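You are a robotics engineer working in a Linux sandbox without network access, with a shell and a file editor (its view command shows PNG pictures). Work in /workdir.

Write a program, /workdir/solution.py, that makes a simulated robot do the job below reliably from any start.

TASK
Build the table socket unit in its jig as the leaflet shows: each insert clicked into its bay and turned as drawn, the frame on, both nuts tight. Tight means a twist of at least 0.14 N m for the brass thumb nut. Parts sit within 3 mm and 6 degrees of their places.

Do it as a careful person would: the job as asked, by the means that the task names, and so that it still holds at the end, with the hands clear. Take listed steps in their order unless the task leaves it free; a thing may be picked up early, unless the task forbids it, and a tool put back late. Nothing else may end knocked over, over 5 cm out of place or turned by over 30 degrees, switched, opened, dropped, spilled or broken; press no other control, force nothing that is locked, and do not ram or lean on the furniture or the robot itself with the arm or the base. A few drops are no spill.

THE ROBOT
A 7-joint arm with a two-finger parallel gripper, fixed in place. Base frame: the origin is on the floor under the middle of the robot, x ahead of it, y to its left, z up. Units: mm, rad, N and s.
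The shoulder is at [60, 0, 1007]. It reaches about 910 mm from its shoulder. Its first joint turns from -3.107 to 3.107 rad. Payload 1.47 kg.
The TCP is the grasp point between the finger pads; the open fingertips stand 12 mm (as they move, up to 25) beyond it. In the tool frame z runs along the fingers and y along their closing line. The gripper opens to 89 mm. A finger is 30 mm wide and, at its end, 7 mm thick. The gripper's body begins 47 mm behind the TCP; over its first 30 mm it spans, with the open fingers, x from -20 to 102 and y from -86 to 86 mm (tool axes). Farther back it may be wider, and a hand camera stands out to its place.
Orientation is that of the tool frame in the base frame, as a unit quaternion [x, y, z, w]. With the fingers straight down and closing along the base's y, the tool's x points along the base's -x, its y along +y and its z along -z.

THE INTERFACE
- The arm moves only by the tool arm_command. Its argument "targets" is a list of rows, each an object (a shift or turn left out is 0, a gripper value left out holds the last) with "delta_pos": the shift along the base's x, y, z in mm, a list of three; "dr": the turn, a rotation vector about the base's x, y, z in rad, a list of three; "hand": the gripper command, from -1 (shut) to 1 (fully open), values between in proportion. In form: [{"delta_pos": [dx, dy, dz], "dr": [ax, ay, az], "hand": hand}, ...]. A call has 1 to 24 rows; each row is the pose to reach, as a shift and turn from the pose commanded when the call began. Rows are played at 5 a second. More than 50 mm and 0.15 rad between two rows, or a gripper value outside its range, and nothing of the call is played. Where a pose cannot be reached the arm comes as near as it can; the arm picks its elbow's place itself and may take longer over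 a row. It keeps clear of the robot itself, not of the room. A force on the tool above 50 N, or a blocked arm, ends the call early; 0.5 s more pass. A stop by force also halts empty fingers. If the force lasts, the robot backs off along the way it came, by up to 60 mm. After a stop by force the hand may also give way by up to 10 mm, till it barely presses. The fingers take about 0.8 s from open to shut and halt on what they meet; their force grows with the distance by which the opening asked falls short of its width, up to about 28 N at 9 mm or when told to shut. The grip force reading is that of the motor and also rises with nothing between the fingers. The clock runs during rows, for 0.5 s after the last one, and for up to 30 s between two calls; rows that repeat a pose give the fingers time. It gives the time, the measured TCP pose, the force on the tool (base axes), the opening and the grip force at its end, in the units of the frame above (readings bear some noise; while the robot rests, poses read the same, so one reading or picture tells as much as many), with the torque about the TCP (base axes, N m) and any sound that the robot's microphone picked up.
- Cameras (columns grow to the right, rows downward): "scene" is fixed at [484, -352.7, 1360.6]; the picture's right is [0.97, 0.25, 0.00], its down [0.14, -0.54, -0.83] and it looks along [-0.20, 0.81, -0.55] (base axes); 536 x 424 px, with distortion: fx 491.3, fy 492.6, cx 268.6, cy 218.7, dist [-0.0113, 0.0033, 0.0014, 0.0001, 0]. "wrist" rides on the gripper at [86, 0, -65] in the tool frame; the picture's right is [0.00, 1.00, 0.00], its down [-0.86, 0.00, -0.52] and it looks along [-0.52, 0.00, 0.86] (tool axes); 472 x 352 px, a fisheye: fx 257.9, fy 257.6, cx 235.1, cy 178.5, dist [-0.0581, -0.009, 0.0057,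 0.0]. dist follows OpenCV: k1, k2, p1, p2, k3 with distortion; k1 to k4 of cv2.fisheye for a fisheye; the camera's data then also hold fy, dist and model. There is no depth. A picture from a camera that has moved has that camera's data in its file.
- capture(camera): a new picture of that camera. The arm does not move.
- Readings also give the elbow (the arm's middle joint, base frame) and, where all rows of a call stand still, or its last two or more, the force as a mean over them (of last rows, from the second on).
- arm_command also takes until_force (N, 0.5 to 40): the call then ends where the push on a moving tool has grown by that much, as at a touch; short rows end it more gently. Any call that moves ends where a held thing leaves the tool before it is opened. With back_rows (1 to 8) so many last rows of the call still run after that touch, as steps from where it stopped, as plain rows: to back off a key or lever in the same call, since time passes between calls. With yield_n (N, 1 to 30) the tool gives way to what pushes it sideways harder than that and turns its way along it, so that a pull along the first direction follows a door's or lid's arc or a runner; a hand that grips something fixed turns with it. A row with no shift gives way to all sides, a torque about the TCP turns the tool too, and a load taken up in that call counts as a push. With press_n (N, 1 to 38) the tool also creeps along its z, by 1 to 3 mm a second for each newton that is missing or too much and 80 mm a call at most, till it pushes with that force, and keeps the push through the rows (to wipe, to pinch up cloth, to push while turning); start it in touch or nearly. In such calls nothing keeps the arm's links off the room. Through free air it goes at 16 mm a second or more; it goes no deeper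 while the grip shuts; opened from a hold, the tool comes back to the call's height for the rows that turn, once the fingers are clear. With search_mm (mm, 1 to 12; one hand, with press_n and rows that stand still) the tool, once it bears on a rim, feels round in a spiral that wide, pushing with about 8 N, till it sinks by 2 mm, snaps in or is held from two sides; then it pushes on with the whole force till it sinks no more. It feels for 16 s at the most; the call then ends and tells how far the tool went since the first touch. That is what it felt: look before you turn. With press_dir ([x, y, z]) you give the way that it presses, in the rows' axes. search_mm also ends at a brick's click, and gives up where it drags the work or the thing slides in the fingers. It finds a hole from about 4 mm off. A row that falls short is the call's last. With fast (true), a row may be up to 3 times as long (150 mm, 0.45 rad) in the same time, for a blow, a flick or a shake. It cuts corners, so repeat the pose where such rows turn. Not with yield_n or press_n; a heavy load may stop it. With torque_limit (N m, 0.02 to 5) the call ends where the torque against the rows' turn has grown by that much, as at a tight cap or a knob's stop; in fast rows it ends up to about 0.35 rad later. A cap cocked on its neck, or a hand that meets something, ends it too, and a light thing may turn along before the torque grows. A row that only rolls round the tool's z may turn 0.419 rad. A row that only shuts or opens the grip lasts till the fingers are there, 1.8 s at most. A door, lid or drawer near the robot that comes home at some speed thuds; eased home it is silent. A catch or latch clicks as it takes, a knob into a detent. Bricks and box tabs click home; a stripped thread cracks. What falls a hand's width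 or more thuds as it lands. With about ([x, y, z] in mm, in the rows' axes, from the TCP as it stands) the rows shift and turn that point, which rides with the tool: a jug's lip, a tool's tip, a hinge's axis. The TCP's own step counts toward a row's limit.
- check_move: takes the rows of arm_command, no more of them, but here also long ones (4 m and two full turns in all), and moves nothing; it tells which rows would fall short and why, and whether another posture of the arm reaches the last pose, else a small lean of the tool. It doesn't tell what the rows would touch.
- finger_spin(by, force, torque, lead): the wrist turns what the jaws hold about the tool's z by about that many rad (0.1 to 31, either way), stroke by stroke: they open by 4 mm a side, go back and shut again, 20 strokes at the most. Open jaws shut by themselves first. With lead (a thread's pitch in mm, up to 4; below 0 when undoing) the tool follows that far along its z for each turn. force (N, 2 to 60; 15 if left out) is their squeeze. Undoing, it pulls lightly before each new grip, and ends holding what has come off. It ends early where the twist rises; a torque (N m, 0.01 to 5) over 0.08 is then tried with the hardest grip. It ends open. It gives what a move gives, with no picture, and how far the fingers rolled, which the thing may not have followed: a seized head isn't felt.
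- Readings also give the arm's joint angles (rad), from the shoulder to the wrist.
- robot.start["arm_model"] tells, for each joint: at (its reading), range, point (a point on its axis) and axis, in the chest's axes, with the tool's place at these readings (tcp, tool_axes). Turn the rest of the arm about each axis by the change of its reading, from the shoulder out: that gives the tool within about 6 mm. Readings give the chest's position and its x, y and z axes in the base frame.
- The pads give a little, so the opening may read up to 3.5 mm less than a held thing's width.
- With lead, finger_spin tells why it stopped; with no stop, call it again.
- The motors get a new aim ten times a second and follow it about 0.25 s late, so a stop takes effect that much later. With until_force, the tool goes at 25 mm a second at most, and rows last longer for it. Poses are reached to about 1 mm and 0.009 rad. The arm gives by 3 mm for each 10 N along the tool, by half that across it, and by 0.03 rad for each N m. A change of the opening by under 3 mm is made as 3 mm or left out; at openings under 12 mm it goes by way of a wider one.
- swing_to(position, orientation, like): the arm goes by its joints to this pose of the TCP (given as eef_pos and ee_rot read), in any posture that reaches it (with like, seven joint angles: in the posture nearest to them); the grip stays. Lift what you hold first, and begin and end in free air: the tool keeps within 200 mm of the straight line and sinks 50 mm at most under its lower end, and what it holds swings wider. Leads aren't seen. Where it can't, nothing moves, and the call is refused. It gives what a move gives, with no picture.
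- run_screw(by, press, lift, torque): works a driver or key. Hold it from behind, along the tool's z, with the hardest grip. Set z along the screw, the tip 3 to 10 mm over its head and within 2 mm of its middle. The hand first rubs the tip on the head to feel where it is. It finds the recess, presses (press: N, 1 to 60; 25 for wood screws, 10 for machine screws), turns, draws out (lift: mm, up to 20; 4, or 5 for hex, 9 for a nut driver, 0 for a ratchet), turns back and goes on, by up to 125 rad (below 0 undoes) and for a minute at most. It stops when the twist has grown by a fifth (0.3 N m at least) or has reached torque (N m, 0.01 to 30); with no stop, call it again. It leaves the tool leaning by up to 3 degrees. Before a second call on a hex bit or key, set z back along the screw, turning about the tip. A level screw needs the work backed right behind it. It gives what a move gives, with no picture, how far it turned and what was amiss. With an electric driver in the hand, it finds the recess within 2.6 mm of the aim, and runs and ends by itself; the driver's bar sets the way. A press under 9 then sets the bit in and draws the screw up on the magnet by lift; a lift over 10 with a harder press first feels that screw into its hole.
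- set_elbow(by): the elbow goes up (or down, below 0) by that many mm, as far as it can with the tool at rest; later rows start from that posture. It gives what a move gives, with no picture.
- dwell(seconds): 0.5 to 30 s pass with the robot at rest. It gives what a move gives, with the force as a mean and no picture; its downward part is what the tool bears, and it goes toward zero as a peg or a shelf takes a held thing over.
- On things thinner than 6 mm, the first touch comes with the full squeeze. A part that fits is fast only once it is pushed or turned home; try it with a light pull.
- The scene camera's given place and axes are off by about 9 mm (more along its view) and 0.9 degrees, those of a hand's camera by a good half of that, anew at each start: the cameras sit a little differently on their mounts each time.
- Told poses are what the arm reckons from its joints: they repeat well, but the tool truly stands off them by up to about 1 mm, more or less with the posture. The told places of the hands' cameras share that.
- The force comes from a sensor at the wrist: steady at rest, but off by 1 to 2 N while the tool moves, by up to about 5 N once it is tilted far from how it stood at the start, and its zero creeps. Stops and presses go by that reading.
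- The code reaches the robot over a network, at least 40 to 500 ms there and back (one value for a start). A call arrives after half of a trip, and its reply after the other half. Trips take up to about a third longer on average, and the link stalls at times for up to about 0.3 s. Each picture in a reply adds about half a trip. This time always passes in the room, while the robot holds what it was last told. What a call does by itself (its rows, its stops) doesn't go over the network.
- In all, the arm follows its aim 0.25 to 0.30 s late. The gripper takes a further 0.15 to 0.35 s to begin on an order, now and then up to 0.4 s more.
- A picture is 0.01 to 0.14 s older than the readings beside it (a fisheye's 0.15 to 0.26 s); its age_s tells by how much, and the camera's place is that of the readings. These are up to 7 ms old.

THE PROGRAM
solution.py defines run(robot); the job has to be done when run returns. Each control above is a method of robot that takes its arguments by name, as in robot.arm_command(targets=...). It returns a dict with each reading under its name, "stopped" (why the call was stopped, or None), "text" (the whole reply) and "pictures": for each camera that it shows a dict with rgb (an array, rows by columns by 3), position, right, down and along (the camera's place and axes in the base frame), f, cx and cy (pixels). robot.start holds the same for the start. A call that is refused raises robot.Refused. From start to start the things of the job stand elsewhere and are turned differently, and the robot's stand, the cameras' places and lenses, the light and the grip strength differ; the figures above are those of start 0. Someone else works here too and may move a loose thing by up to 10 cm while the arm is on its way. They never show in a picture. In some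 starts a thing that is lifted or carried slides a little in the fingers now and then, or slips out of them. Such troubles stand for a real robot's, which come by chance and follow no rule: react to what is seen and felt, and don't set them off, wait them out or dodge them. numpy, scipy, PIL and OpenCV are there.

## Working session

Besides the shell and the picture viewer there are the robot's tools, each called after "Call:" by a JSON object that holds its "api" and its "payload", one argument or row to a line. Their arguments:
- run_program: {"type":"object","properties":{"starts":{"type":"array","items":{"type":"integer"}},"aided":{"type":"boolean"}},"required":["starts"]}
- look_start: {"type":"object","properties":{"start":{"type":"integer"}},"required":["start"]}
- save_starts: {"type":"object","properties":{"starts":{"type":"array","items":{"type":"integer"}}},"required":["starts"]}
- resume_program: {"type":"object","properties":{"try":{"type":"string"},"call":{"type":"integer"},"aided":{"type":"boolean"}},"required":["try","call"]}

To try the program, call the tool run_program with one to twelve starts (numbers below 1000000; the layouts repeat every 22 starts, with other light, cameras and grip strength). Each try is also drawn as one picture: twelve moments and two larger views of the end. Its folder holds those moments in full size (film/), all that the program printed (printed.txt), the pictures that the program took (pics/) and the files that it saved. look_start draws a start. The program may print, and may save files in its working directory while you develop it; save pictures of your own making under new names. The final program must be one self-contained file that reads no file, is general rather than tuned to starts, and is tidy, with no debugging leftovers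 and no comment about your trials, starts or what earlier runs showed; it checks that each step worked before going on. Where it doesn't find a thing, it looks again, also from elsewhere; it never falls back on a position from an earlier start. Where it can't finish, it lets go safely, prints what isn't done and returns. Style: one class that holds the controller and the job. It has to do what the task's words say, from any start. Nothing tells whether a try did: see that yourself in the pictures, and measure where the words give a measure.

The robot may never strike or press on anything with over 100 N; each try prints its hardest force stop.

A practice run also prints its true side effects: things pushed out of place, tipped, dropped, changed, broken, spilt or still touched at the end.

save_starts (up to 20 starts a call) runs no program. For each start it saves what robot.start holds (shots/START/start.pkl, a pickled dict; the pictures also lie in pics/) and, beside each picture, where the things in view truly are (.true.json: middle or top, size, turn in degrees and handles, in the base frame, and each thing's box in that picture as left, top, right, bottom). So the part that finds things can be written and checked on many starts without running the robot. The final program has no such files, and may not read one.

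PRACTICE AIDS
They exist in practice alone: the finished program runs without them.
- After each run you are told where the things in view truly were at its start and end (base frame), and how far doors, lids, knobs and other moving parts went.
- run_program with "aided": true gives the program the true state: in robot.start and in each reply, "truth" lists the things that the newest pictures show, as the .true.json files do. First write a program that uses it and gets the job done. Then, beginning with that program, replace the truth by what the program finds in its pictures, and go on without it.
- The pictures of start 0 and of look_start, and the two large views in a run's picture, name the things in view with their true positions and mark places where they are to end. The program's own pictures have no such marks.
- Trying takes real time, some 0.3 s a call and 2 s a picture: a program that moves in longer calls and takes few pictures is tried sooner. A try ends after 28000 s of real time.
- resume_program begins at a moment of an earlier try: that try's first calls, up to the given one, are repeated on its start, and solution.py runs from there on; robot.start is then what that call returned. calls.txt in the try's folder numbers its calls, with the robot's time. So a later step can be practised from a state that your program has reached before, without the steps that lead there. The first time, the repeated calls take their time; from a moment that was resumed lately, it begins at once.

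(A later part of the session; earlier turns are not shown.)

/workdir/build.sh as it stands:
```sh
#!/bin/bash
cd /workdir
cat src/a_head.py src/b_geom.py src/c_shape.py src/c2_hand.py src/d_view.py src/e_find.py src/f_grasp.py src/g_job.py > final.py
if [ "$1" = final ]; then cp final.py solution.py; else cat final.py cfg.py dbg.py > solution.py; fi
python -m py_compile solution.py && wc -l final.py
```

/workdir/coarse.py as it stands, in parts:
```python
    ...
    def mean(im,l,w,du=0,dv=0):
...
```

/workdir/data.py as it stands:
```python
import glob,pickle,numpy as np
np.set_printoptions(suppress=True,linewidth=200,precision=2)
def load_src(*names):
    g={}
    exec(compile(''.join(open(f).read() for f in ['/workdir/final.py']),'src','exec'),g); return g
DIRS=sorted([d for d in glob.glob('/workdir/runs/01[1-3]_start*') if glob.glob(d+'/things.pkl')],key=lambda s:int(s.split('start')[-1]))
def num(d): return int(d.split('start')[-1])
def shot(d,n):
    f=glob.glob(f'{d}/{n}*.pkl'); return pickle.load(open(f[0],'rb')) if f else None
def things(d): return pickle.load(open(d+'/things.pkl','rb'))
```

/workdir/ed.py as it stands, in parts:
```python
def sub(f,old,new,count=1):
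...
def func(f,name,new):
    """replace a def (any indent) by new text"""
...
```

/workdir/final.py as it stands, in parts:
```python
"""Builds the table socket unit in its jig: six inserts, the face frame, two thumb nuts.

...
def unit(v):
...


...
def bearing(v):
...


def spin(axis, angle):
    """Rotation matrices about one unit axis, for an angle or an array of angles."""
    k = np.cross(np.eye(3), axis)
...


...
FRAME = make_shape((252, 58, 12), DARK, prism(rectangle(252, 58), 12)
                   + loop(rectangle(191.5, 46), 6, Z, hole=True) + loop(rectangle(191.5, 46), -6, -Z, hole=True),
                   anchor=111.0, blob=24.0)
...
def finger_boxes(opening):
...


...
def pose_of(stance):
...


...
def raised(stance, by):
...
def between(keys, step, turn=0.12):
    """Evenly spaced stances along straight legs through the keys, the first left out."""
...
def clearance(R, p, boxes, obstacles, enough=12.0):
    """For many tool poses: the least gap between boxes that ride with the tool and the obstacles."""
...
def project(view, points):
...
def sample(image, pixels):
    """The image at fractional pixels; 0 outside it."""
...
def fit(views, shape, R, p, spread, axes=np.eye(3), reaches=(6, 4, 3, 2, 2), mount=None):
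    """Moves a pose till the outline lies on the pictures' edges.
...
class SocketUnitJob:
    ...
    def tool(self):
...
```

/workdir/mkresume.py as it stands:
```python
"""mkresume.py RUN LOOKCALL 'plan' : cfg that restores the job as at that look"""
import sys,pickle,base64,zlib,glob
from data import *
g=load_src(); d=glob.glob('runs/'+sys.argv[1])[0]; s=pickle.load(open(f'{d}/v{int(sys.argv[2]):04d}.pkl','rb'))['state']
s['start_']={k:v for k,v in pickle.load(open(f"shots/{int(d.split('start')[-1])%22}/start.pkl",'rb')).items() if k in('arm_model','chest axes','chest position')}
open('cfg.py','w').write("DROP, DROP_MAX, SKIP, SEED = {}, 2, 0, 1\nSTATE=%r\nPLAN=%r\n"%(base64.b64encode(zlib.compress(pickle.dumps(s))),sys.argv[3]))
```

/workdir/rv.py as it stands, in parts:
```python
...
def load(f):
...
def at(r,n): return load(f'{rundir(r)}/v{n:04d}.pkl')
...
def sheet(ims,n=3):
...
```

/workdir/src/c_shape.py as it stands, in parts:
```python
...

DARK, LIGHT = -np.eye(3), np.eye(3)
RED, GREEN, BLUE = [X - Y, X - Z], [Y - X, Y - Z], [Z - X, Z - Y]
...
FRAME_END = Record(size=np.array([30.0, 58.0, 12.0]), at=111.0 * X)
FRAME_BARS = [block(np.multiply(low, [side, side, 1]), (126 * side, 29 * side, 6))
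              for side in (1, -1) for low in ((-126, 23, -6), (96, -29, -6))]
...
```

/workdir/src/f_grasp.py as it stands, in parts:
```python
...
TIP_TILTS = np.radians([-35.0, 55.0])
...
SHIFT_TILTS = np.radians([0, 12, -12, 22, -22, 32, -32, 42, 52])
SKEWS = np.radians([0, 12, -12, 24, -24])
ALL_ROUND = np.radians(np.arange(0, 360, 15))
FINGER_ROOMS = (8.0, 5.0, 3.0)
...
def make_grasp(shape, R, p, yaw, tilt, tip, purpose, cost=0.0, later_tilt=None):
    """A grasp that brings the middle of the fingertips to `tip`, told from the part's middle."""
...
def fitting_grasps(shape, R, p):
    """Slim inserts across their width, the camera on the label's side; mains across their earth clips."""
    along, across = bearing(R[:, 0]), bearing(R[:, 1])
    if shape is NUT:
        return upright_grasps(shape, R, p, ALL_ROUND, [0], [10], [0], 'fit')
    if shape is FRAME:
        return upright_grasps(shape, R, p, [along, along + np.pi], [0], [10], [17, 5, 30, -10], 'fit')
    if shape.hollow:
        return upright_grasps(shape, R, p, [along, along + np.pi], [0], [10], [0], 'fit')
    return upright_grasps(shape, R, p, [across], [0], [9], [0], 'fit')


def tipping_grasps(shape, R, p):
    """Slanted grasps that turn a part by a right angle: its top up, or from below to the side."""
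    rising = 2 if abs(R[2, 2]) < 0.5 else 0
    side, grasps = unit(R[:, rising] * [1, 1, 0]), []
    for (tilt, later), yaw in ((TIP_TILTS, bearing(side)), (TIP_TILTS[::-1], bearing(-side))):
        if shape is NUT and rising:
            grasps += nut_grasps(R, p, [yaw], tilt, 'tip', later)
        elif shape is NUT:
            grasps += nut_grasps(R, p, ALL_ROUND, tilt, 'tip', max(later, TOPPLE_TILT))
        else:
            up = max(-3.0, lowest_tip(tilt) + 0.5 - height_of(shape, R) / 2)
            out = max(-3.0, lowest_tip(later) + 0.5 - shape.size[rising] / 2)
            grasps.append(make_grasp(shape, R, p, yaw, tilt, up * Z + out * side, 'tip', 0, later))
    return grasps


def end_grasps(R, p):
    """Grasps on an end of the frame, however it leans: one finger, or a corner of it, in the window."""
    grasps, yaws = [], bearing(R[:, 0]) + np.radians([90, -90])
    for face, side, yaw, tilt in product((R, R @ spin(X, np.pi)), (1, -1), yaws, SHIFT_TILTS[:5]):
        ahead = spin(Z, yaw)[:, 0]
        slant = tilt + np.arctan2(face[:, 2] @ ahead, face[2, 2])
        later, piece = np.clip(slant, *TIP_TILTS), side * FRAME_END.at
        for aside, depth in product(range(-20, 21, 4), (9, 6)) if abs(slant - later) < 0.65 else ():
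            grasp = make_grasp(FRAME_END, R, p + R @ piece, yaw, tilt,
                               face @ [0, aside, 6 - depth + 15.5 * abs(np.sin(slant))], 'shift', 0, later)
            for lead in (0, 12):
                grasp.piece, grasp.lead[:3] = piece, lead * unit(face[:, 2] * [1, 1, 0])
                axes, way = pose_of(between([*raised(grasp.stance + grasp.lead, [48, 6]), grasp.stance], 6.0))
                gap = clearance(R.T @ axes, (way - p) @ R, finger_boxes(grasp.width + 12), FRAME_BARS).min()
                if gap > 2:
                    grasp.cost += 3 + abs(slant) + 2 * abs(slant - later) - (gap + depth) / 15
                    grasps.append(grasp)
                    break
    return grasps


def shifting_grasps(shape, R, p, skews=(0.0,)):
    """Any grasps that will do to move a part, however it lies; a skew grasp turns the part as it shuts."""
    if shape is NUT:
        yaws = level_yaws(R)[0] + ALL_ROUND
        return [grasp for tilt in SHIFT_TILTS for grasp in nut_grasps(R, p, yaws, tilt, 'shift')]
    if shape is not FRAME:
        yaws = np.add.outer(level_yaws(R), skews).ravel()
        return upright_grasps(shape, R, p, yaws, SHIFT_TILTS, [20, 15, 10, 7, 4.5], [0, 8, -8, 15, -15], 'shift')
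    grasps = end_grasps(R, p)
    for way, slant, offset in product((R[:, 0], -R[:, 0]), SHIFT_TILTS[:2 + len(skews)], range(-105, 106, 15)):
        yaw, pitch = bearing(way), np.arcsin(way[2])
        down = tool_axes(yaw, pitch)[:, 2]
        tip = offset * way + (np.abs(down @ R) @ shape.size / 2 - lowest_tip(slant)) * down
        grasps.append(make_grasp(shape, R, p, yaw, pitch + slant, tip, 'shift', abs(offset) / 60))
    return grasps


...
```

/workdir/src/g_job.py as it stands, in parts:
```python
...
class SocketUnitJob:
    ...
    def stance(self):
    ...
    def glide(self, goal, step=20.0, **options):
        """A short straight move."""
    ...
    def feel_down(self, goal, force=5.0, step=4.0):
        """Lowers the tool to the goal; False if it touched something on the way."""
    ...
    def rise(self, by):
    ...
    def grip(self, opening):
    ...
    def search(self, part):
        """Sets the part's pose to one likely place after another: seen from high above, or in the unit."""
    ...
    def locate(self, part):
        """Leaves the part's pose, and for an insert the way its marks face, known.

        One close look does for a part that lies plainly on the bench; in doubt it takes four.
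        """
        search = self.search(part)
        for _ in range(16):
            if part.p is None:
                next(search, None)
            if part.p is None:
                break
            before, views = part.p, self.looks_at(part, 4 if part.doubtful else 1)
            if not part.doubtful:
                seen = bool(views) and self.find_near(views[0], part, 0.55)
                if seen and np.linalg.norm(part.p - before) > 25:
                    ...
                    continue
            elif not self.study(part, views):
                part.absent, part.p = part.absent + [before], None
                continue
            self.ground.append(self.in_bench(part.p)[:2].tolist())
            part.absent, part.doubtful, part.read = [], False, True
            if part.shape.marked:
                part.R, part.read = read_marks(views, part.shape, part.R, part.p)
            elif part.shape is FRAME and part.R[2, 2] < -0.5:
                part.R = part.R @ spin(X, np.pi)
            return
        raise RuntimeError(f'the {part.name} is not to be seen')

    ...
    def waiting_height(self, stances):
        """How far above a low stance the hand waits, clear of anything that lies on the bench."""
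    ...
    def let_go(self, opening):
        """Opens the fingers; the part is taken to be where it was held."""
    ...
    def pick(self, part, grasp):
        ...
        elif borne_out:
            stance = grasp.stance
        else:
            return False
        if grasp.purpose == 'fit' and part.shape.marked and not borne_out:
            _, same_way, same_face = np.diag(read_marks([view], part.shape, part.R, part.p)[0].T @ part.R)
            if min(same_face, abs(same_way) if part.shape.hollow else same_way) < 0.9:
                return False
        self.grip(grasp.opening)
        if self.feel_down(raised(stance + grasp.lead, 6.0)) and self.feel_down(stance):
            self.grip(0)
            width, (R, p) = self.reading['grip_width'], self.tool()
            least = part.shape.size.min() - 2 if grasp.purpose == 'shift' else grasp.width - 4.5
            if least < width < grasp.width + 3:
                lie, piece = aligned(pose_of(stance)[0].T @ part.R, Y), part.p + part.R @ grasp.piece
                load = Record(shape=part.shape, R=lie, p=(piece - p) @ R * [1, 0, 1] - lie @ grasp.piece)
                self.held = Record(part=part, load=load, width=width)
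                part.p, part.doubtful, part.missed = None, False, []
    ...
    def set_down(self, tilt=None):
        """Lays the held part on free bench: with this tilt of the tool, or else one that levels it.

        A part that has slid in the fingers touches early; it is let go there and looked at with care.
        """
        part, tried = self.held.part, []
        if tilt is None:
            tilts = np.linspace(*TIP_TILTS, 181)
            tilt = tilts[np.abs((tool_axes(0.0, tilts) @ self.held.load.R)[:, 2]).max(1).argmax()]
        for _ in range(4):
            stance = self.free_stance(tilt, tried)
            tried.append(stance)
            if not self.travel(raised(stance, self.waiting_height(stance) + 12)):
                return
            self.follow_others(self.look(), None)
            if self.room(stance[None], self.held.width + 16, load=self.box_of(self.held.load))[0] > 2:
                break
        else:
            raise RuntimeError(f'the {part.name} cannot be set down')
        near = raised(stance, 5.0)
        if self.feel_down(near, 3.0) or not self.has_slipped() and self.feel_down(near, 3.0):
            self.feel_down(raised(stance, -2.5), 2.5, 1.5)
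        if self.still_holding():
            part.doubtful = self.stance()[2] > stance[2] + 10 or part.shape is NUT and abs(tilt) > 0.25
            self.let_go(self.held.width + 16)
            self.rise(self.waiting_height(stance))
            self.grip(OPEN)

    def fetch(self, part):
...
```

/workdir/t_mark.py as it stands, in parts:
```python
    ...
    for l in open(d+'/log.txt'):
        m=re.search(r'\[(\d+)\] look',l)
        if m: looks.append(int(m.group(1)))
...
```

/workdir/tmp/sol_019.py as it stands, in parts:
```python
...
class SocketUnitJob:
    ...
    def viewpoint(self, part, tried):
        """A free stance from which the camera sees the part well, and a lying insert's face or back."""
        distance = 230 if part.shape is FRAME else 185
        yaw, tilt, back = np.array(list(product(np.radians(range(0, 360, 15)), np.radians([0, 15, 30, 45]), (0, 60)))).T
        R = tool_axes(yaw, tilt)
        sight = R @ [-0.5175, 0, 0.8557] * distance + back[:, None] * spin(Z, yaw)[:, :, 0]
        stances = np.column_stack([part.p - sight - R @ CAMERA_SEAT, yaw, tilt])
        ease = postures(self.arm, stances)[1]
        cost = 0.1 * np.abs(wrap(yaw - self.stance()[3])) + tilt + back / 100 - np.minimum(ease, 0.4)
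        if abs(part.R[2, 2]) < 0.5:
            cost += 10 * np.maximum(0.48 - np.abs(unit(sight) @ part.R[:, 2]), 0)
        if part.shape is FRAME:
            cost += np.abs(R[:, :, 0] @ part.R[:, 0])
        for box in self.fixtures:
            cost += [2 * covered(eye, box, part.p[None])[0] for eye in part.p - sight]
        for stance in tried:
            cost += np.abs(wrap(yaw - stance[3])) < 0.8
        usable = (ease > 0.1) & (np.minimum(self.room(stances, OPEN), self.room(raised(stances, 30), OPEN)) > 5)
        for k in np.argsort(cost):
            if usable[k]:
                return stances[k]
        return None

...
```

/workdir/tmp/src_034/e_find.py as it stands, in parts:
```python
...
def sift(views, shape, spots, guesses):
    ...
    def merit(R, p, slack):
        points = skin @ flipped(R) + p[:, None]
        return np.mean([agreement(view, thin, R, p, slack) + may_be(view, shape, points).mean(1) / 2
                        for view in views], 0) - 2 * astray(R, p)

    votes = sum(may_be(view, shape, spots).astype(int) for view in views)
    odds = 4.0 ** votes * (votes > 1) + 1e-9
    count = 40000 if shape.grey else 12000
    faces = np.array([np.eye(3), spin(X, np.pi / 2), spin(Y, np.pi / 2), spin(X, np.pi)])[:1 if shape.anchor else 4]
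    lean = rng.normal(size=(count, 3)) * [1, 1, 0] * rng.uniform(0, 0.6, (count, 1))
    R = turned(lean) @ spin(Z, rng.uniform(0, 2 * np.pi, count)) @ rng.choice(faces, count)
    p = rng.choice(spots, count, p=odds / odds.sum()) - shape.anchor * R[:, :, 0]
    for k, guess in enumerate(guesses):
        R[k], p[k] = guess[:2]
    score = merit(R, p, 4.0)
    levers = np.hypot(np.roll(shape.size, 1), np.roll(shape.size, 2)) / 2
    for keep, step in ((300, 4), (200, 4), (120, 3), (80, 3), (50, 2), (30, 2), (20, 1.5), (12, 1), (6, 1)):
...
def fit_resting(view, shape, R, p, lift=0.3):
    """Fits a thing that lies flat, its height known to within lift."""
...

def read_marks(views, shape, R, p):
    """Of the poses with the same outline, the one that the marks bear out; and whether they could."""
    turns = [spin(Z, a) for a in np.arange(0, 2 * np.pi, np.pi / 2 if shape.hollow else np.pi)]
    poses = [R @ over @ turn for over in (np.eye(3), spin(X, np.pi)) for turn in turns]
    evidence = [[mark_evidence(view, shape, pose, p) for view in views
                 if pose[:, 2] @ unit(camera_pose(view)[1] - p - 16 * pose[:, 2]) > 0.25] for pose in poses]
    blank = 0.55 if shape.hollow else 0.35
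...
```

```bash
cd /workdir && grep -E "pick face|set_down|left the|thud|locate face" runs/036_start220/log.txt | cut -c1-170 | sed -E 's/^ +//' | head -60
```

```text
[3 t722] locate face -> None face [  35.9 -103.7    6. ] z[-0.  0.  1.] y[-0.11 -0.99  0.  ] s0.95 T[  36.5 -103.5    5.4]t0
[10 t740] pick face fit(52.8 -105.6 23.8|-6.4 0.0)o68 -> True at(52.3 -105.3 24.0|-6.7 -0.0) F[0.1, 0.4, 0.6] w58.1
[50 t854] locate face -> None face [  6.6 -52.9  29. ] z[-0.05 -1.   -0.  ] y[ 0.  0. -1.] s0.72 T[  7.  -52.5  28.4]t90
[53 t876] locate face -> None face [  7.1 -52.5  28.9] z[-0.05 -1.   -0.  ] y[-0.  0. -1.] s0.76 T[  7.  -52.5  28.4]t90
[61 t898] pick face shift(-104.8 -67.5 32.0|-92.9 -22.0)o46 -> True at(-105.0 -66.6 31.9|-93.1 -22.1) F[0.3, 0.3, 0.0] w29.9
[69 t914] set_down 0.96 -> None at(-171.2 -156.0 71.6|-93.3 55.2) F[0.1, 0.2, 0.0] w88.4
[72 t920] locate face -> None face [ -60.  -160.7    5.8] z[ 0. -0.  1.] y[0.05 1.   0.  ] s0.95 T[ -60.  -159.6    5.4]t0
[79 t937] pick face fit(-77.0 -159.7 23.8|176.9 0.0)o74 -> True at(-76.6 -159.8 23.7|176.9 0.2) F[0.5, 0.8, 0.1] w58.1
[96 t975] locate face -> None face [ 13.7 -96.    6. ] z[-0.  0.  1.] y[ 0.07 -1.    0.  ] s0.95 T[ 13.2 -95.6   5.4]t180
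[99 t998] locate face -> None face [ 13.7 -95.6   6.1] z[-0.  0.  1.] y[ 0.07 -1.    0.  ] s0.95 T[ 13.2 -95.6   5.4]t180
[106 t1016] pick face shift(-97.0 -102.9 28.0|93.8 0.0)o46 -> True at(-97.7 -102.6 28.3|94.0 -0.4) F[0.7, 0.2, 0.0] w29.9
[114 t1031] set_down 0.00 -> None at(-110.5 -127.8 72.6|94.0 0.2) F[0.4, 0.5, 0.0] w88.7
[117 t1035] locate face -> None face [  -0.3 -119.4    6.3] z[-0.  0.  1.] y[ 0.07 -1.    0.  ] s0.97 T[   0.3 -119.6    5.4]t180
[124 t1054] pick face fit(-17.3 -120.6 24.3|-175.7 0.0)o74 -> True at(-17.3 -121.6 24.9|-176.0 0.1) F[0.7, -0.1, 0.5] w58.1
[142 t1095] locate face -> None face [  8.3 -95.    6. ] z[0. 0. 1.] y[-0.08 -1.    0.  ] s0.92 T[  8.2 -94.9   5.4]t0
[145 t1117] locate face -> None face [  8.3 -94.5   6.1] z[-0.  0.  1.] y[ 0.08  1.   -0.  ] s0.94 T[  8.2 -94.9   5.4]t0
[152 t1134] pick face shift(-102.4 -86.1 27.9|85.6 0.0)o46 -> True at(-102.8 -86.1 28.5|86.0 0.1) F[-0.4, 0.2, 1.0] w29.9
[160 t1150] set_down 0.00 -> None at(-110.4 -112.6 71.8|86.0 -0.0) F[0.5, 0.5, 0.1] w88.7
[163 t1154] locate face -> None face [  -0.  -120.2    6.1] z[-0.  0.  1.] y[ 0.07  1.   -0.  ] s0.96 T[  -0.4 -120.3    5.4]t0
[170 t1172] pick face fit(-17.0 -119.0 23.9|176.1 0.0)o74 -> True at(-16.9 -119.1 25.1|175.9 0.5) F[-0.2, -0.9, 2.8] w58.1
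[186 t1208] locate face -> None face [ 14.2 -52.6  23.3] z[-0.   -0.69  0.73] y[-0.   -0.73 -0.69] s0.76 T[ 14.8 -51.8  23.4]t44
[202 t1262] locate face -> None face [ 14.3 -52.8  23.6] z[-0.   -0.68  0.74] y[-0.   -0.74 -0.68] s0.81 T[ 14.8 -51.8  23.4]t44
[212 t1304] pick face shift(-96.8 -69.4 43.1|-90.1 0.0)o46 -> True at(-96.7 -68.5 43.4|-90.1 0.0) F[0.3, 0.2, 0.6] w29.9
[220 t1320] set_down 0.74 -> None at(-170.4 -118.7 71.9|-90.2 42.7) F[0.4, 0.2, -0.1] w88.7
[223 t1326] locate face -> None face [ -59.7 -120.7    5.9] z[ 0. -0.  1.] y[-0. -1. -0.] s0.95 T[ -59.8 -120.     5.4]t0
[230 t1344] pick face fit(-76.7 -120.7 24.0|179.9 0.0)o74 -> True at(-76.7 -120.7 24.5|179.9 -0.2) F[0.5, 0.5, 0.0] w58.1
[247 t1384] locate face -> None face [ -2.  -97.7   6. ] z[0. 0. 1.] y[-0.09 -1.    0.  ] s0.92 T[ -2.4 -97.    5.4]t180
[250 t1408] locate face -> None face [ -2.  -97.3   6. ] z[-0.  0.  1.] y[-0.09 -1.    0.  ] s0.96 T[ -2.4 -97.    5.4]t180
[257 t1425] pick face shift(-112.6 -87.2 27.9|84.8 0.0)o46 -> True at(-113.6 -86.2 28.8|85.0 0.0) F[0.5, 0.1, 0.0] w29.9
[265 t1440] set_down 0.00 -> None at(-110.7 -109.2 72.2|85.0 0.3) F[0.5, 0.7, 0.1] w88.7
[268 t1445] locate face -> None face [  -0.1 -119.8    6. ] z[-0.  0.  1.] y[ 0.09  1.   -0.  ] s0.98 T[  -0.4 -120.3    5.4]t180
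[275 t1463] pick face fit(-17.0 -118.3 23.9|175.0 0.0)o74 -> True at(-17.0 -118.6 24.3|175.0 0.2) F[0.4, 0.1, 1.2] w58.1
[291 t1498] locate face -> None face [  7.3 -87.9   6. ] z[-0.  0.  1.] y[ 0.02 -1.    0.  ] s0.92 T[  7.6 -87.1   5.4]t0
[294 t1524] locate face -> None face [  7.4 -87.6   5.9] z[-0.  0.  1.] y[ 0.02 -1.    0.  ] s0.93 T[  7.6 -87.1   5.4]t0
[301 t1542] pick face shift(-103.6 -89.4 27.8|90.9 0.0)o46 -> True at(-103.5 -88.5 28.4|90.9 -0.0) F[0.8, 0.6, -0.1] w29.9
[309 t1557] set_down 0.00 -> None at(-110.6 -122.0 71.7|90.9 0.3) F[0.9, 0.9, -0.1] w88.7
[312 t1561] locate face -> None face [   0.5 -119.8    6. ] z[-0.  0.  1.] y[ 0.02 -1.    0.  ] s0.97 T[   0.3 -119.6    5.4]t0
[319 t1579] pick face fit(-16.5 -120.1 24.1|-179.1 0.0)o74 -> True at(-16.6 -120.4 24.8|-179.0 -0.1) F[-0.1, 0.4, 3.0] w58.1
[336 t1616] locate face -> None face [  0.2 -91.5   6. ] z[0. 0. 1.] y[-0.02 -1.    0.  ] s0.92 T[ -0.2 -90.6   5.4]t180
[339 t1635] locate face -> None face [  0.2 -91.1   6. ] z[0. 0. 1.] y[-0.02 -1.    0.  ] s0.97 T[ -0.2 -90.6   5.4]t180
[346 t1651] pick face shift(-110.8 -88.6 27.9|88.7 0.0)o46 -> True at(-112.1 -88.2 28.3|88.8 0.1) F[0.7, 0.8, 0.2] w29.9
[354 t1666] set_down 0.00 -> None at(-111.4 -117.6 72.0|88.8 0.3) F[0.6, 0.6, 0.0] w88.7
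[357 t1670] locate face -> None face [  -0.1 -119.8    6. ] z[-0.  0.  1.] y[-0.02 -1.    0.  ] s0.97 T[  -0.4 -120.3    5.4]t180
[364 t1688] pick face fit(-17.1 -119.5 24.1|178.8 0.0)o74 -> True at(-16.9 -120.1 24.5|178.6 0.2) F[0.0, -0.2, 1.9] w58.1
[383 t1734] locate face -> None face [ 23.  -79.1   6. ] z[-0. -0.  1.] y[ 0.11 -0.99 -0.  ] s0.90 T[ 23.2 -78.7   8.4]t177
[400 t1785] locate face -> None face [ 22.6 -79.2   6. ] z[-0. -0.  1.] y[ 0.11 -0.99 -0.  ] s0.94 T[ 23.2 -78.7   8.4]t177
[408 t1818] pick face shift(-87.7 -91.3 27.9|96.3 0.0)o46 -> True at(-88.3 -92.0 27.7|96.1 -0.2) F[0.7, 0.7, 0.2] w29.9
[416 t1834] set_down -0.00 -> None at(-89.6 -123.2 72.0|81.0 0.1) F[0.7, 0.9, 0.1] w88.7
[419 t1838] locate face -> None face [  20.3 -137.9    6. ] z[ 0. -0.  1.] y[-0.15 -0.99 -0.  ] s0.98 T[  20.  -138.1    5.4]t180
[427 t1858] pick face fit(3.5 -135.3 24.0|171.3 0.0)o74 -> True at(3.6 -135.4 24.7|171.6 0.1) F[0.7, 0.8, 2.9] w58.1
[444 t1894] locate face -> None face [  9.  -95.9   6. ] z[-0.  0.  1.] y[ 0.04 -1.    0.  ] s0.91 T[  8.9 -95.6   5.4]t0
[447 t1918] locate face -> None face [  9.  -95.1   6. ] z[-0.  0.  1.] y[-0.04  1.   -0.  ] s0.94 T[  8.9 -95.6   5.4]t0
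[454 t1934] pick face shift(-101.9 -99.7 27.9|92.4 0.0)o46 -> True at(-101.5 -99.9 28.4|92.5 -0.0) F[0.3, 1.4, 0.4] w29.9
[462 t1950] set_down 0.00 -> None at(-111.6 -125.4 72.5|92.5 0.1) F[0.9, 0.9, 0.0] w88.7
[465 t1954] locate face -> None face [   0.2 -120.1    6. ] z[-0.  0.  1.] y[-0.04  1.   -0.  ] s0.95 T[  -0.4 -120.3    5.4]t0
[472 t1972] pick face fit(-16.8 -120.8 24.0|-177.4 0.0)o74 -> True at(-17.0 -120.7 23.7|-177.1 -0.4) F[0.8, 0.7, 0.2] w58.1
```

```bash
cd /workdir && ls runs/036_start220/v0*.pkl | sed 's/.*v0*//; s/.pkl//' | tr '\n' ' '; python - <<'E'
from rv import *
import re
L=[int(x) for x in re.findall(r'\[(\d+)\] look',open('runs/036_start220/log.txt').read())]
def near(n): return max(k for k in L if k<=n)
ims=[]
for n in (79,124,163,117,472,427):
    job,v,tr=at('036_start220',near(n))
    im=np.clip((v.rgb[...,::-1]/255.)**0.55*330,0,255).astype(np.uint8); im=cv2.resize(im,None,fx=1.5,fy=1.5,interpolation=cv2.INTER_CUBIC)
    t=[t for t in tr if t['name']=='face frame'][0]; print(t)
    cv2.putText(im,f"{n} tilt {t.get('tilt')}",(5,20),0,.7,(0,255,255),2); ims.append(im)
sheet(ims,2)
E
```

```text
3 6 17 20 24 27 30 33 36 39 43 47 50 53 57 64 72 75 85 89 93 96 99 102 109 117 120 130 135 139 142 145 148 155 163 166 176 179 183 186 189 192 195 199 202 208 215 223 226 236 240 244 247 250 253 260 268 271 281 284 288 291 294 297 304 312 315 326 330 333 336 339 342 349 357 360 372 376 380 383 386 389 393 397 400 404 411 419 423 434 437 441 444 447 450 457 465 468 475 {'name': 'face frame', 'centre': [209.0, 420.0, 746.0], 'size': [252.0, 58.0, 12.0], 'yaw': 132.0, 'tilt': 0, 'foot_top_z': [740.0, 752.0]}
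{'name': 'face frame', 'centre': [280.0, 406.0, 746.0], 'size': [252.0, 58.0, 12.0], 'yaw': 139.0, 'tilt': 180, 'foot_top_z': [740.0, 752.0]}
{'name': 'face frame', 'centre': [279.0, 406.0, 746.0], 'size': [252.0, 58.0, 12.0], 'yaw': 131.0, 'tilt': 0, 'foot_top_z': [740.0, 752.0]}
{'name': 'face frame', 'centre': [280.0, 406.0, 746.0], 'size': [252.0, 58.0, 12.0], 'yaw': 139.0, 'tilt': 180, 'foot_top_z': [740.0, 752.0]}
{'name': 'face frame', 'centre': [279.0, 406.0, 746.0], 'size': [252.0, 58.0, 12.0], 'yaw': 138.0, 'tilt': 0, 'foot_top_z': [740.0, 752.0]}
{'name': 'face frame', 'centre': [281.0, 379.0, 746.0], 'size': [252.0, 58.0, 12.0], 'yaw': 126.0, 'tilt': 180, 'foot_top_z': [740.0, 752.0]}
```

View /workdir/tmp/v.png

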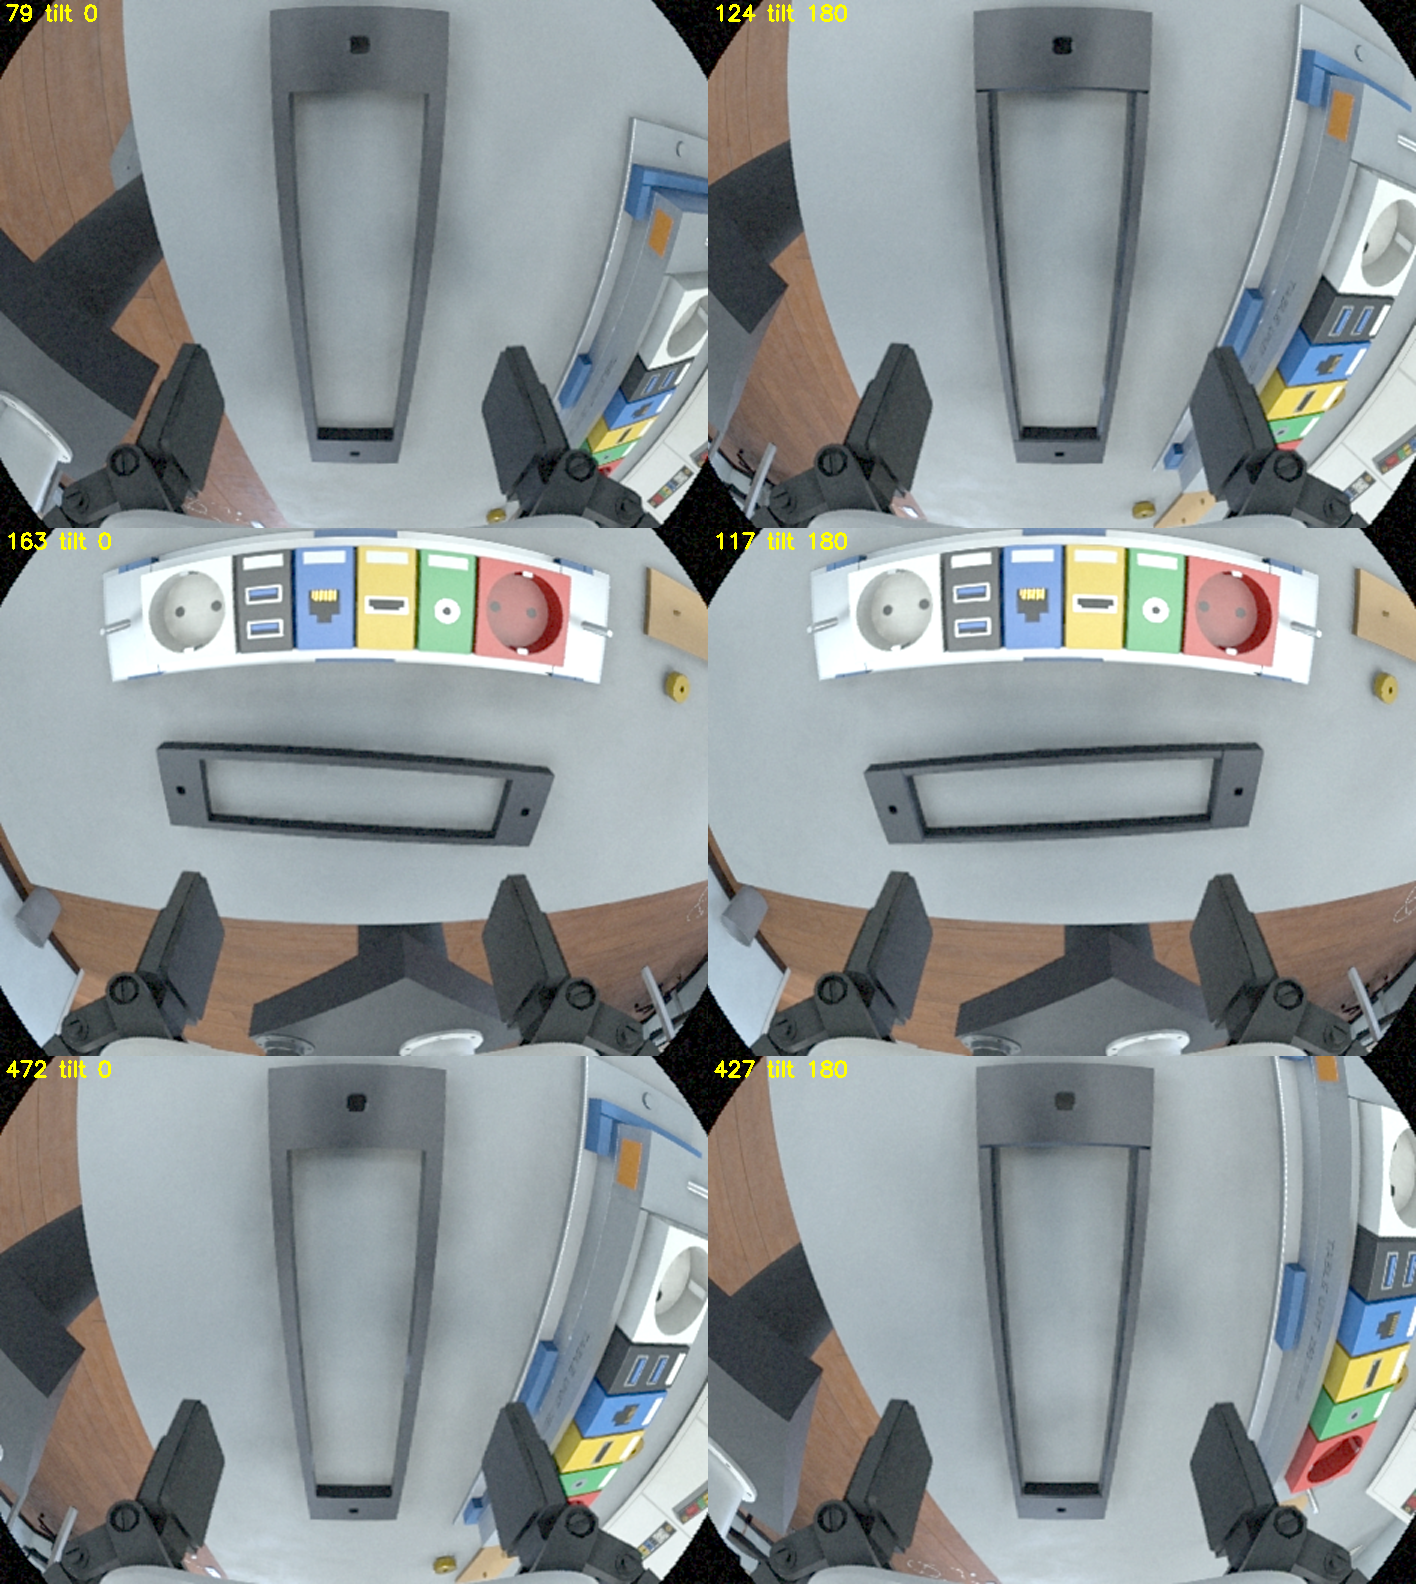

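```bash
cd /workdir && python - <<'E'
from rv import *
ims=[]
for n in (75,120,468,423,109,155,130,166):
    job,v,tr=at('036_start220',n)
    f=job.frame
    if job.held: R,p=job.tool(); R,p=R@job.held.load.R,p+R@job.held.load.p
    else: R,p=f.R,f.p
    R,p,s=fit([v],FRAME,R,p,(3,3,1,0.01,0.01,0.03),reaches=(5,3,2,2))
    xs=np.arange(-130,130,.2); ys=np.arange(-33,33,.2)
    P=p+xs[None,:,None]*R[:,0]+ys[:,None,None]*R[:,1]+6*R[:,2]
    im=sample(v.rgb.astype(np.float32),project(v,P))[...,::-1]
    im=np.clip((im/255.)**0.6*500,0,255).astype(np.uint8).copy()
    t=[t for t in tr if t['name']=='face frame'][0]
    cv2.putText(im,f"{n} tilt {t.get('tilt')} {s:.2f}",(500,170),0,.7,(0,0,255),2); ims.append(cv2.resize(im,None,fx=1,fy=0.6))
sheet(ims,1)
E
for d in runs/0{19,20,21,22,23,24,25,27,28,32,33,34}_*; do grep -h "face frame: slipped" $d/printed.txt | sed "s|^|$d |"; done; echo; python - <<'E'
import glob,re
n=0;c=0
for d in sorted(glob.glob('/workdir/runs/0[123]*_start*')):
    try: L=open(d+'/log.txt').read().split('\n')
    except: continue
    if not any('pick face' in l for l in L): continue
    n+=1; held=False
    for i,l in enumerate(L):
        if 'pick ' in l and '-> True' in l: held='pick face' in l
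        if held and 'left the tool' in l and 'TEST' not in l:
            c+=1; nx=[x for x in L[i:] if 'locate face' in x][:1]; print(d[-14:],l.strip()[:60],nx and nx[0].strip()[-40:]); held=False
print(n,c)
E
```

```text
runs/033_start217 face frame: slipped from the fingers
runs/034_start70403 face frame: slipped from the fingers

ns/020_start29 <471 arm_command> [467.5, 291.8, 813.2] [-0.6, -0.2, 0.7] 46 1.] y[ 0.39  0.92 -0.  ] s0.93 read=True
ns/020_start29 <494 arm_command> [467.2, 292.3, 813.1] [-0.8, -0.4, 0.7] 47 1.] y[-0.42 -0.91 -0.  ] s0.89 read=True
s/033_start217 <521 arm_command> [586.3, 54.7, 869.0] [0.1, -0.2, 0.3] 47.7   -0.  ] s0.97 T[  20.  -118.1    6. ]t0
63 3
```

View /workdir/tmp/v.png

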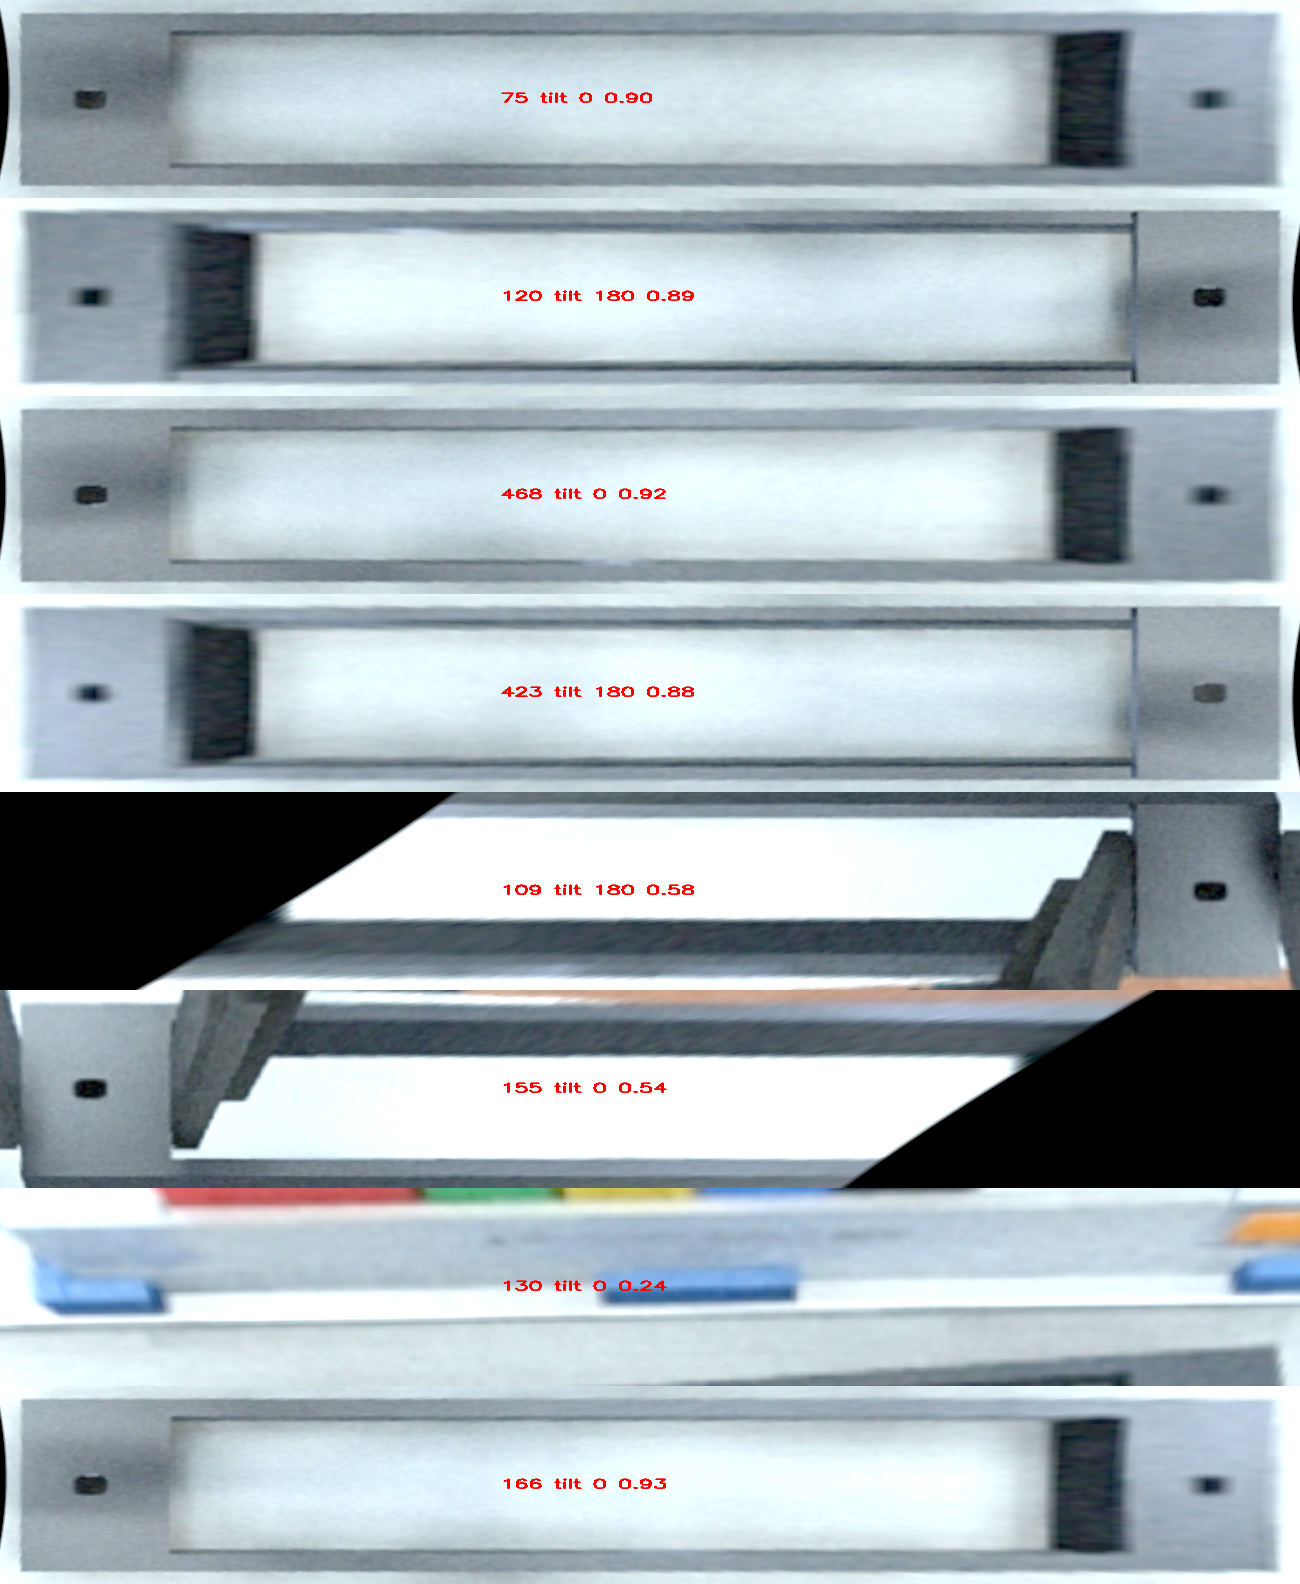

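```bash
cd /workdir && python - <<'E'
from ed import *
func('f_grasp.py','end_grasps','''
def end_grasps(R, p, rolls=(0.0,)):
    """Grasps on an end of the frame, one finger or a corner of it in the window, from the side of R's z.

    It is set down rolled by one of the rolls from having that side up; with none, it may fall the last bit.
    """
    grasps, yaws = [], bearing(R[:, 0]) + np.radians([90, -90])
    for piece, yaw, tilt, roll in product((FRAME_END.at, -FRAME_END.at), yaws, END_TILTS, rolls):
        slant = tilt + np.arctan2(R[:, 2] @ spin(Z, yaw)[:, 0], R[2, 2])
        later = np.clip(slant + roll, *TIP_TILTS)
        fall = abs(slant + roll - later)
        for aside, depth in product(range(-20, 21, 4), (9, 6)) if fall < (0.07 if roll else 0.65) else ():
            tip = R @ [0, aside, 6 - depth + 15.5 * abs(np.sin(slant))]
            grasp = make_grasp(FRAME_END, R, p + R @ piece, yaw, tilt, tip, 'shift', 3 + abs(slant) + 2 * fall, later)
            for lead in (0, 12):
                grasp.piece, grasp.lead[:3] = piece, lead * R[:, 2] * [1, 1, 0]
                axes, way = pose_of(between([*raised(grasp.stance + grasp.lead, [48, 6]), grasp.stance], 6.0))
                gap = clearance(R.T @ axes, (way - p) @ R, finger_boxes(grasp.width + 12), FRAME_BARS).min()
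                if gap > 2:
                    grasp.cost -= (gap + depth) / 15
                    grasps.append(grasp)
                    break
    return grasps
''')
sub('f_grasp.py',"""ALL_ROUND =""","""END_TILTS = np.append(SHIFT_TILTS[:5], TIP_TILTS)
ALL_ROUND =""")
sub('f_grasp.py',"""    rising = 2 if abs(R[2, 2]) < 0.5 else 0
""","""    if shape is FRAME:
        return end_grasps(R, p) if R[2, 2] > -0.5 else end_grasps(R @ OVER, p, np.radians([90, -90]))
    rising = 2 if abs(R[2, 2]) < 0.5 else 0
""")
sub('f_grasp.py',"""    grasps = end_grasps(R, p)
""","""    grasps = end_grasps(R if R[2, 2] > -0.2 else R @ OVER, p)
""")
sub('f_grasp.py',"[17, 5, 30, -10]","[17, 5, 30]")
sub('c_shape.py',"""DARK, LIGHT =""","""OVER = spin(X, np.pi)           # turns a part upside down
DARK, LIGHT =""")
sub('e_find.py',"spin(Y, np.pi / 2), spin(X, np.pi)])","spin(Y, np.pi / 2), OVER])")
sub('e_find.py',"for over in (np.eye(3), spin(X, np.pi))","for over in (np.eye(3), OVER)")
sub('e_find.py',"""def read_marks(""","""def groove_depth(view, R, p):
    \"\"\"How dark a line runs across the frame's rails at the window's nearer end: only its underside has one.\"\"\"
    end = np.sign((view.place - p) @ R[:, 0])
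    grid = np.array(list(product(end * np.arange(88, 106, 0.5), (-27, -26, -25, 25, 26, 27), [6])))
    tones = np.log(sample(view.tone, project(view, grid @ R.T + p)) + 1).reshape(36, -1).mean(1)
    return (np.minimum(tones[:-12], tones[12:]) - tones[6:-6]).max()


def read_marks(""")
sub('g_job.py',"""        search = self.search(part)
        for _ in range(16):""","""        search, top = self.search(part), None if part.doubtful or part.p is None else part.R[:, 2]
        for _ in range(16):""")
sub('g_job.py',"""            elif part.shape is FRAME and part.R[2, 2] < -0.5:
                part.R = part.R @ spin(X, np.pi)
""","""            if part.shape is FRAME:
                top = Z + 0.2 * unit(part.p - self.bench[1]) if top is None else top
                part.R = part.R if part.R[:, 2] @ top > 0 else part.R @ OVER
""")
sub('g_job.py',"""        self.grip(grasp.opening)
        if self.feel_down(raised(stance + grasp.lead""","""        if grasp.purpose == 'fit' and part.shape is FRAME and groove_depth(view, part.R, part.p) > 0.15:
            part.R, part.doubtful = part.R @ OVER, False
            return False
        self.grip(grasp.opening)
        if self.feel_down(raised(stance + grasp.lead""")
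sub('g_job.py',"""            self.let_go(self.held.width + 16)
            self.rise(self.waiting_height(stance))""","""            self.let_go(self.held.width + 16)
            if part.shape is FRAME:
                self.glide(self.stance() - [*(25 * self.tool()[0][:, 2]), 0, 0], 8.0)
            self.rise(self.waiting_height(stance))""")
E
./build.sh; cat > t_groove.py <<'E'
from rv import *
import re,sys
pickle_stub=None
import __main__
class Refused(Exception): pass
__main__.Refused=Refused
out=[]
for d in sorted(sum([glob.glob('runs/'+g) for g in sys.argv[1:]],[])):
    try: L=open(d+'/log.txt').read().split('\n')
    except: continue
    last=None; row=[]
    for l in L:
        m=re.search(r'\[(\d+)\] look',l)
        if m: last=int(m.group(1))
        if 'pick face fit' in l:
            try: job,v,tr=load(f'{d}/v{last:04d}.pkl')
            except Exception as e: row.append('err'); continue
            f=job.frame; R,p,s=fit_resting(v,FRAME,f.R if f.R[2,2]>0 else f.R@OVER,f.p)
            t=[t.get('tilt') for t in tr or [] if t['name']=='face frame']
            if s>0.4 and np.linalg.norm(p-f.p)<6: row.append(f"{groove_depth(v,R,p):.2f}"+('*' if t and t[0]>90 else ''))
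    if row: out.append(d[5:].replace('_start',':')+' '+' '.join(row))
print(' | '.join(out))
E
python t_groove.py '019*' '02*' '03*'
```

```text
1715 final.py
019:22 -0.01 | 019:23 -0.01 | 019:24 0.00 | 019:25 -0.00 | 019:26 -0.01 0.01 | 019:27 0.00 | 019:28 -0.01 -0.01 | 019:29 -0.00 | 019:30 0.00 | 019:31 0.02 | 020:29 0.00 -0.01 0.01 | 020:32 -0.00 | 020:33 -0.01 | 020:34 -0.00 | 021:35 0.00 0.01 | 021:36 -0.01 -0.00 0.01 | 021:37 -0.01 -0.01 | 021:38 0.01 0.00 | 022:40 -0.01 | 022:41 -0.01 | 022:42 0.01 -0.00 | 022:43 0.01 | 026:31 0.03 0.02 0.56* | 026:35 0.01 | 026:38 0.00 0.00 | 026:39 -0.01 -0.01 | 026:41 -0.01 -0.00 0.75* | 032:128 0.01 | 032:200 0.02 | 032:201 -0.00 | 032:202 0.00 | 032:203 -0.01 -0.00 | 032:204 -0.01 -0.00 | 032:205 -0.00 | 032:206 -0.01 | 032:207 0.01 | 032:208 0.00 | 032:209 0.02 | 032:210 0.01 | 033:210 0.00 0.01 | 033:211 -0.01 | 033:212 -0.00 | 033:213 -0.02 | 033:214 -0.00 | 033:215 0.00 | 033:216 -0.00 | 033:217 0.01 0.00 0.01 | 033:218 -0.01 | 033:219 0.01 | 033:220 0.00 | 033:221 -0.01 | 035:220 -0.00 0.01 0.00 0.02 0.01 0.01 | 036:220 -0.00 0.01 0.53* 0.00 0.01 0.46* -0.00 0.38* 0.45* 0.01
```

```bash
cd /workdir && python mkresume.py 033_start220 351 "DROPS=[(-40,0),(-35,-8),(-20,-10),(-38,25),(-30,0)]
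$(cat tmp/plan_fd.txt)" && ./build.sh
```

```text
1715 final.py
```

Call:
{"api": "resume_program", "payload": {
  "try": "033_start220",
  "call": 351,
  "aided": true
}}

```text
start 220: the program ran to its end; ended at 1955 s after 519 calls; force stops 0; side effects: none; picture: runs/037_start220/film.png
truly, at the start (base frame, mm): face frame middle [317.0, 392.0, 746.0], turned -51.0 degrees; white mains insert middle [381.0, 590.0, 756.0], turned -27.0 degrees; black charging insert middle [433.0, 212.0, 751.0], turned 129.0 degrees; blue network insert middle [145.0, 591.0, 751.0], turned 77.0 degrees; yellow video insert middle [107.0, 484.0, 751.0], turned 145.0 degrees; green audio insert middle [243.0, 669.0, 751.0], turned -10.0 degrees; red mains insert middle [618.0, 213.0, 756.0], turned 65.0 degrees; brass thumb nut middle [473.0, 504.0, 747.0], turned 134.0 degrees; brass thumb nut middle [511.0, 310.0, 747.0], turned -140.0 degrees; socket housing middle [364.0, 491.0, 773.0], turned -45.0 degrees; nut board middle [559.0, 339.0, 747.0], turned -45.0 degrees; leaflet middle [573.0, 639.0, 873.0], turned -44.0 degrees
truly, at the end (base frame, mm): face frame middle [364.0, 491.0, 785.0], turned -45.0 degrees; white mains insert middle [313.0, 542.0, 775.0], turned -45.0 degrees; black charging insert middle [338.0, 517.0, 775.0], turned -45.0 degrees; blue network insert middle [355.0, 500.0, 775.0], turned -45.0 degrees; yellow video insert middle [373.0, 482.0, 775.0], turned -45.0 degrees; green audio insert middle [390.0, 465.0, 775.0], turned -45.0 degrees; red mains insert middle [415.0, 440.0, 775.0], turned -45.0 degrees; brass thumb nut middle [473.0, 504.0, 747.0], turned 134.0 degrees; brass thumb nut middle [511.0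, 310.0, 747.0], turned -140.0 degrees; socket housing middle [364.0, 491.0, 773.0], turned -45.0 degrees; nut board middle [559.0, 339.0, 747.0], turned -45.0 degrees; leaflet middle [573.0, 639.0, 873.0], turned -44.0 degrees
drop -40 0 face [ 11.4 -91.1   6. ] z[-0.  0.  1.] y[ 0.06 -1.    0.  ] s0.96  T[ 11.1 -90.7   5.4]t180
drop -35 -8 face [ -2.3 -96.9   6. ] z[0. 0. 1.] y[ 0.1  1.  -0. ] s0.92  T[ -3.1 -96.3   5.4]t180
drop -20 -10 face [  3.6 -90.2   6. ] z[0. 0. 1.] y[-0. -1.  0.] s0.92  T[  3.3 -89.9   5.4]t180
drop -38 25 face [ 23.2 -77.1   6. ] z[-0. -0.  1.] y[ 0.09 -1.   -0.  ] s0.91  T[ 22.5 -76.6   8.4]t4
drop -30 0 face [  9.  -97.5   6. ] z[-0.  0.  1.] y[ 0.04 -1.    0.  ] s0.92  T[  8.9 -97.    5.4]t180
face frame: fitted
```

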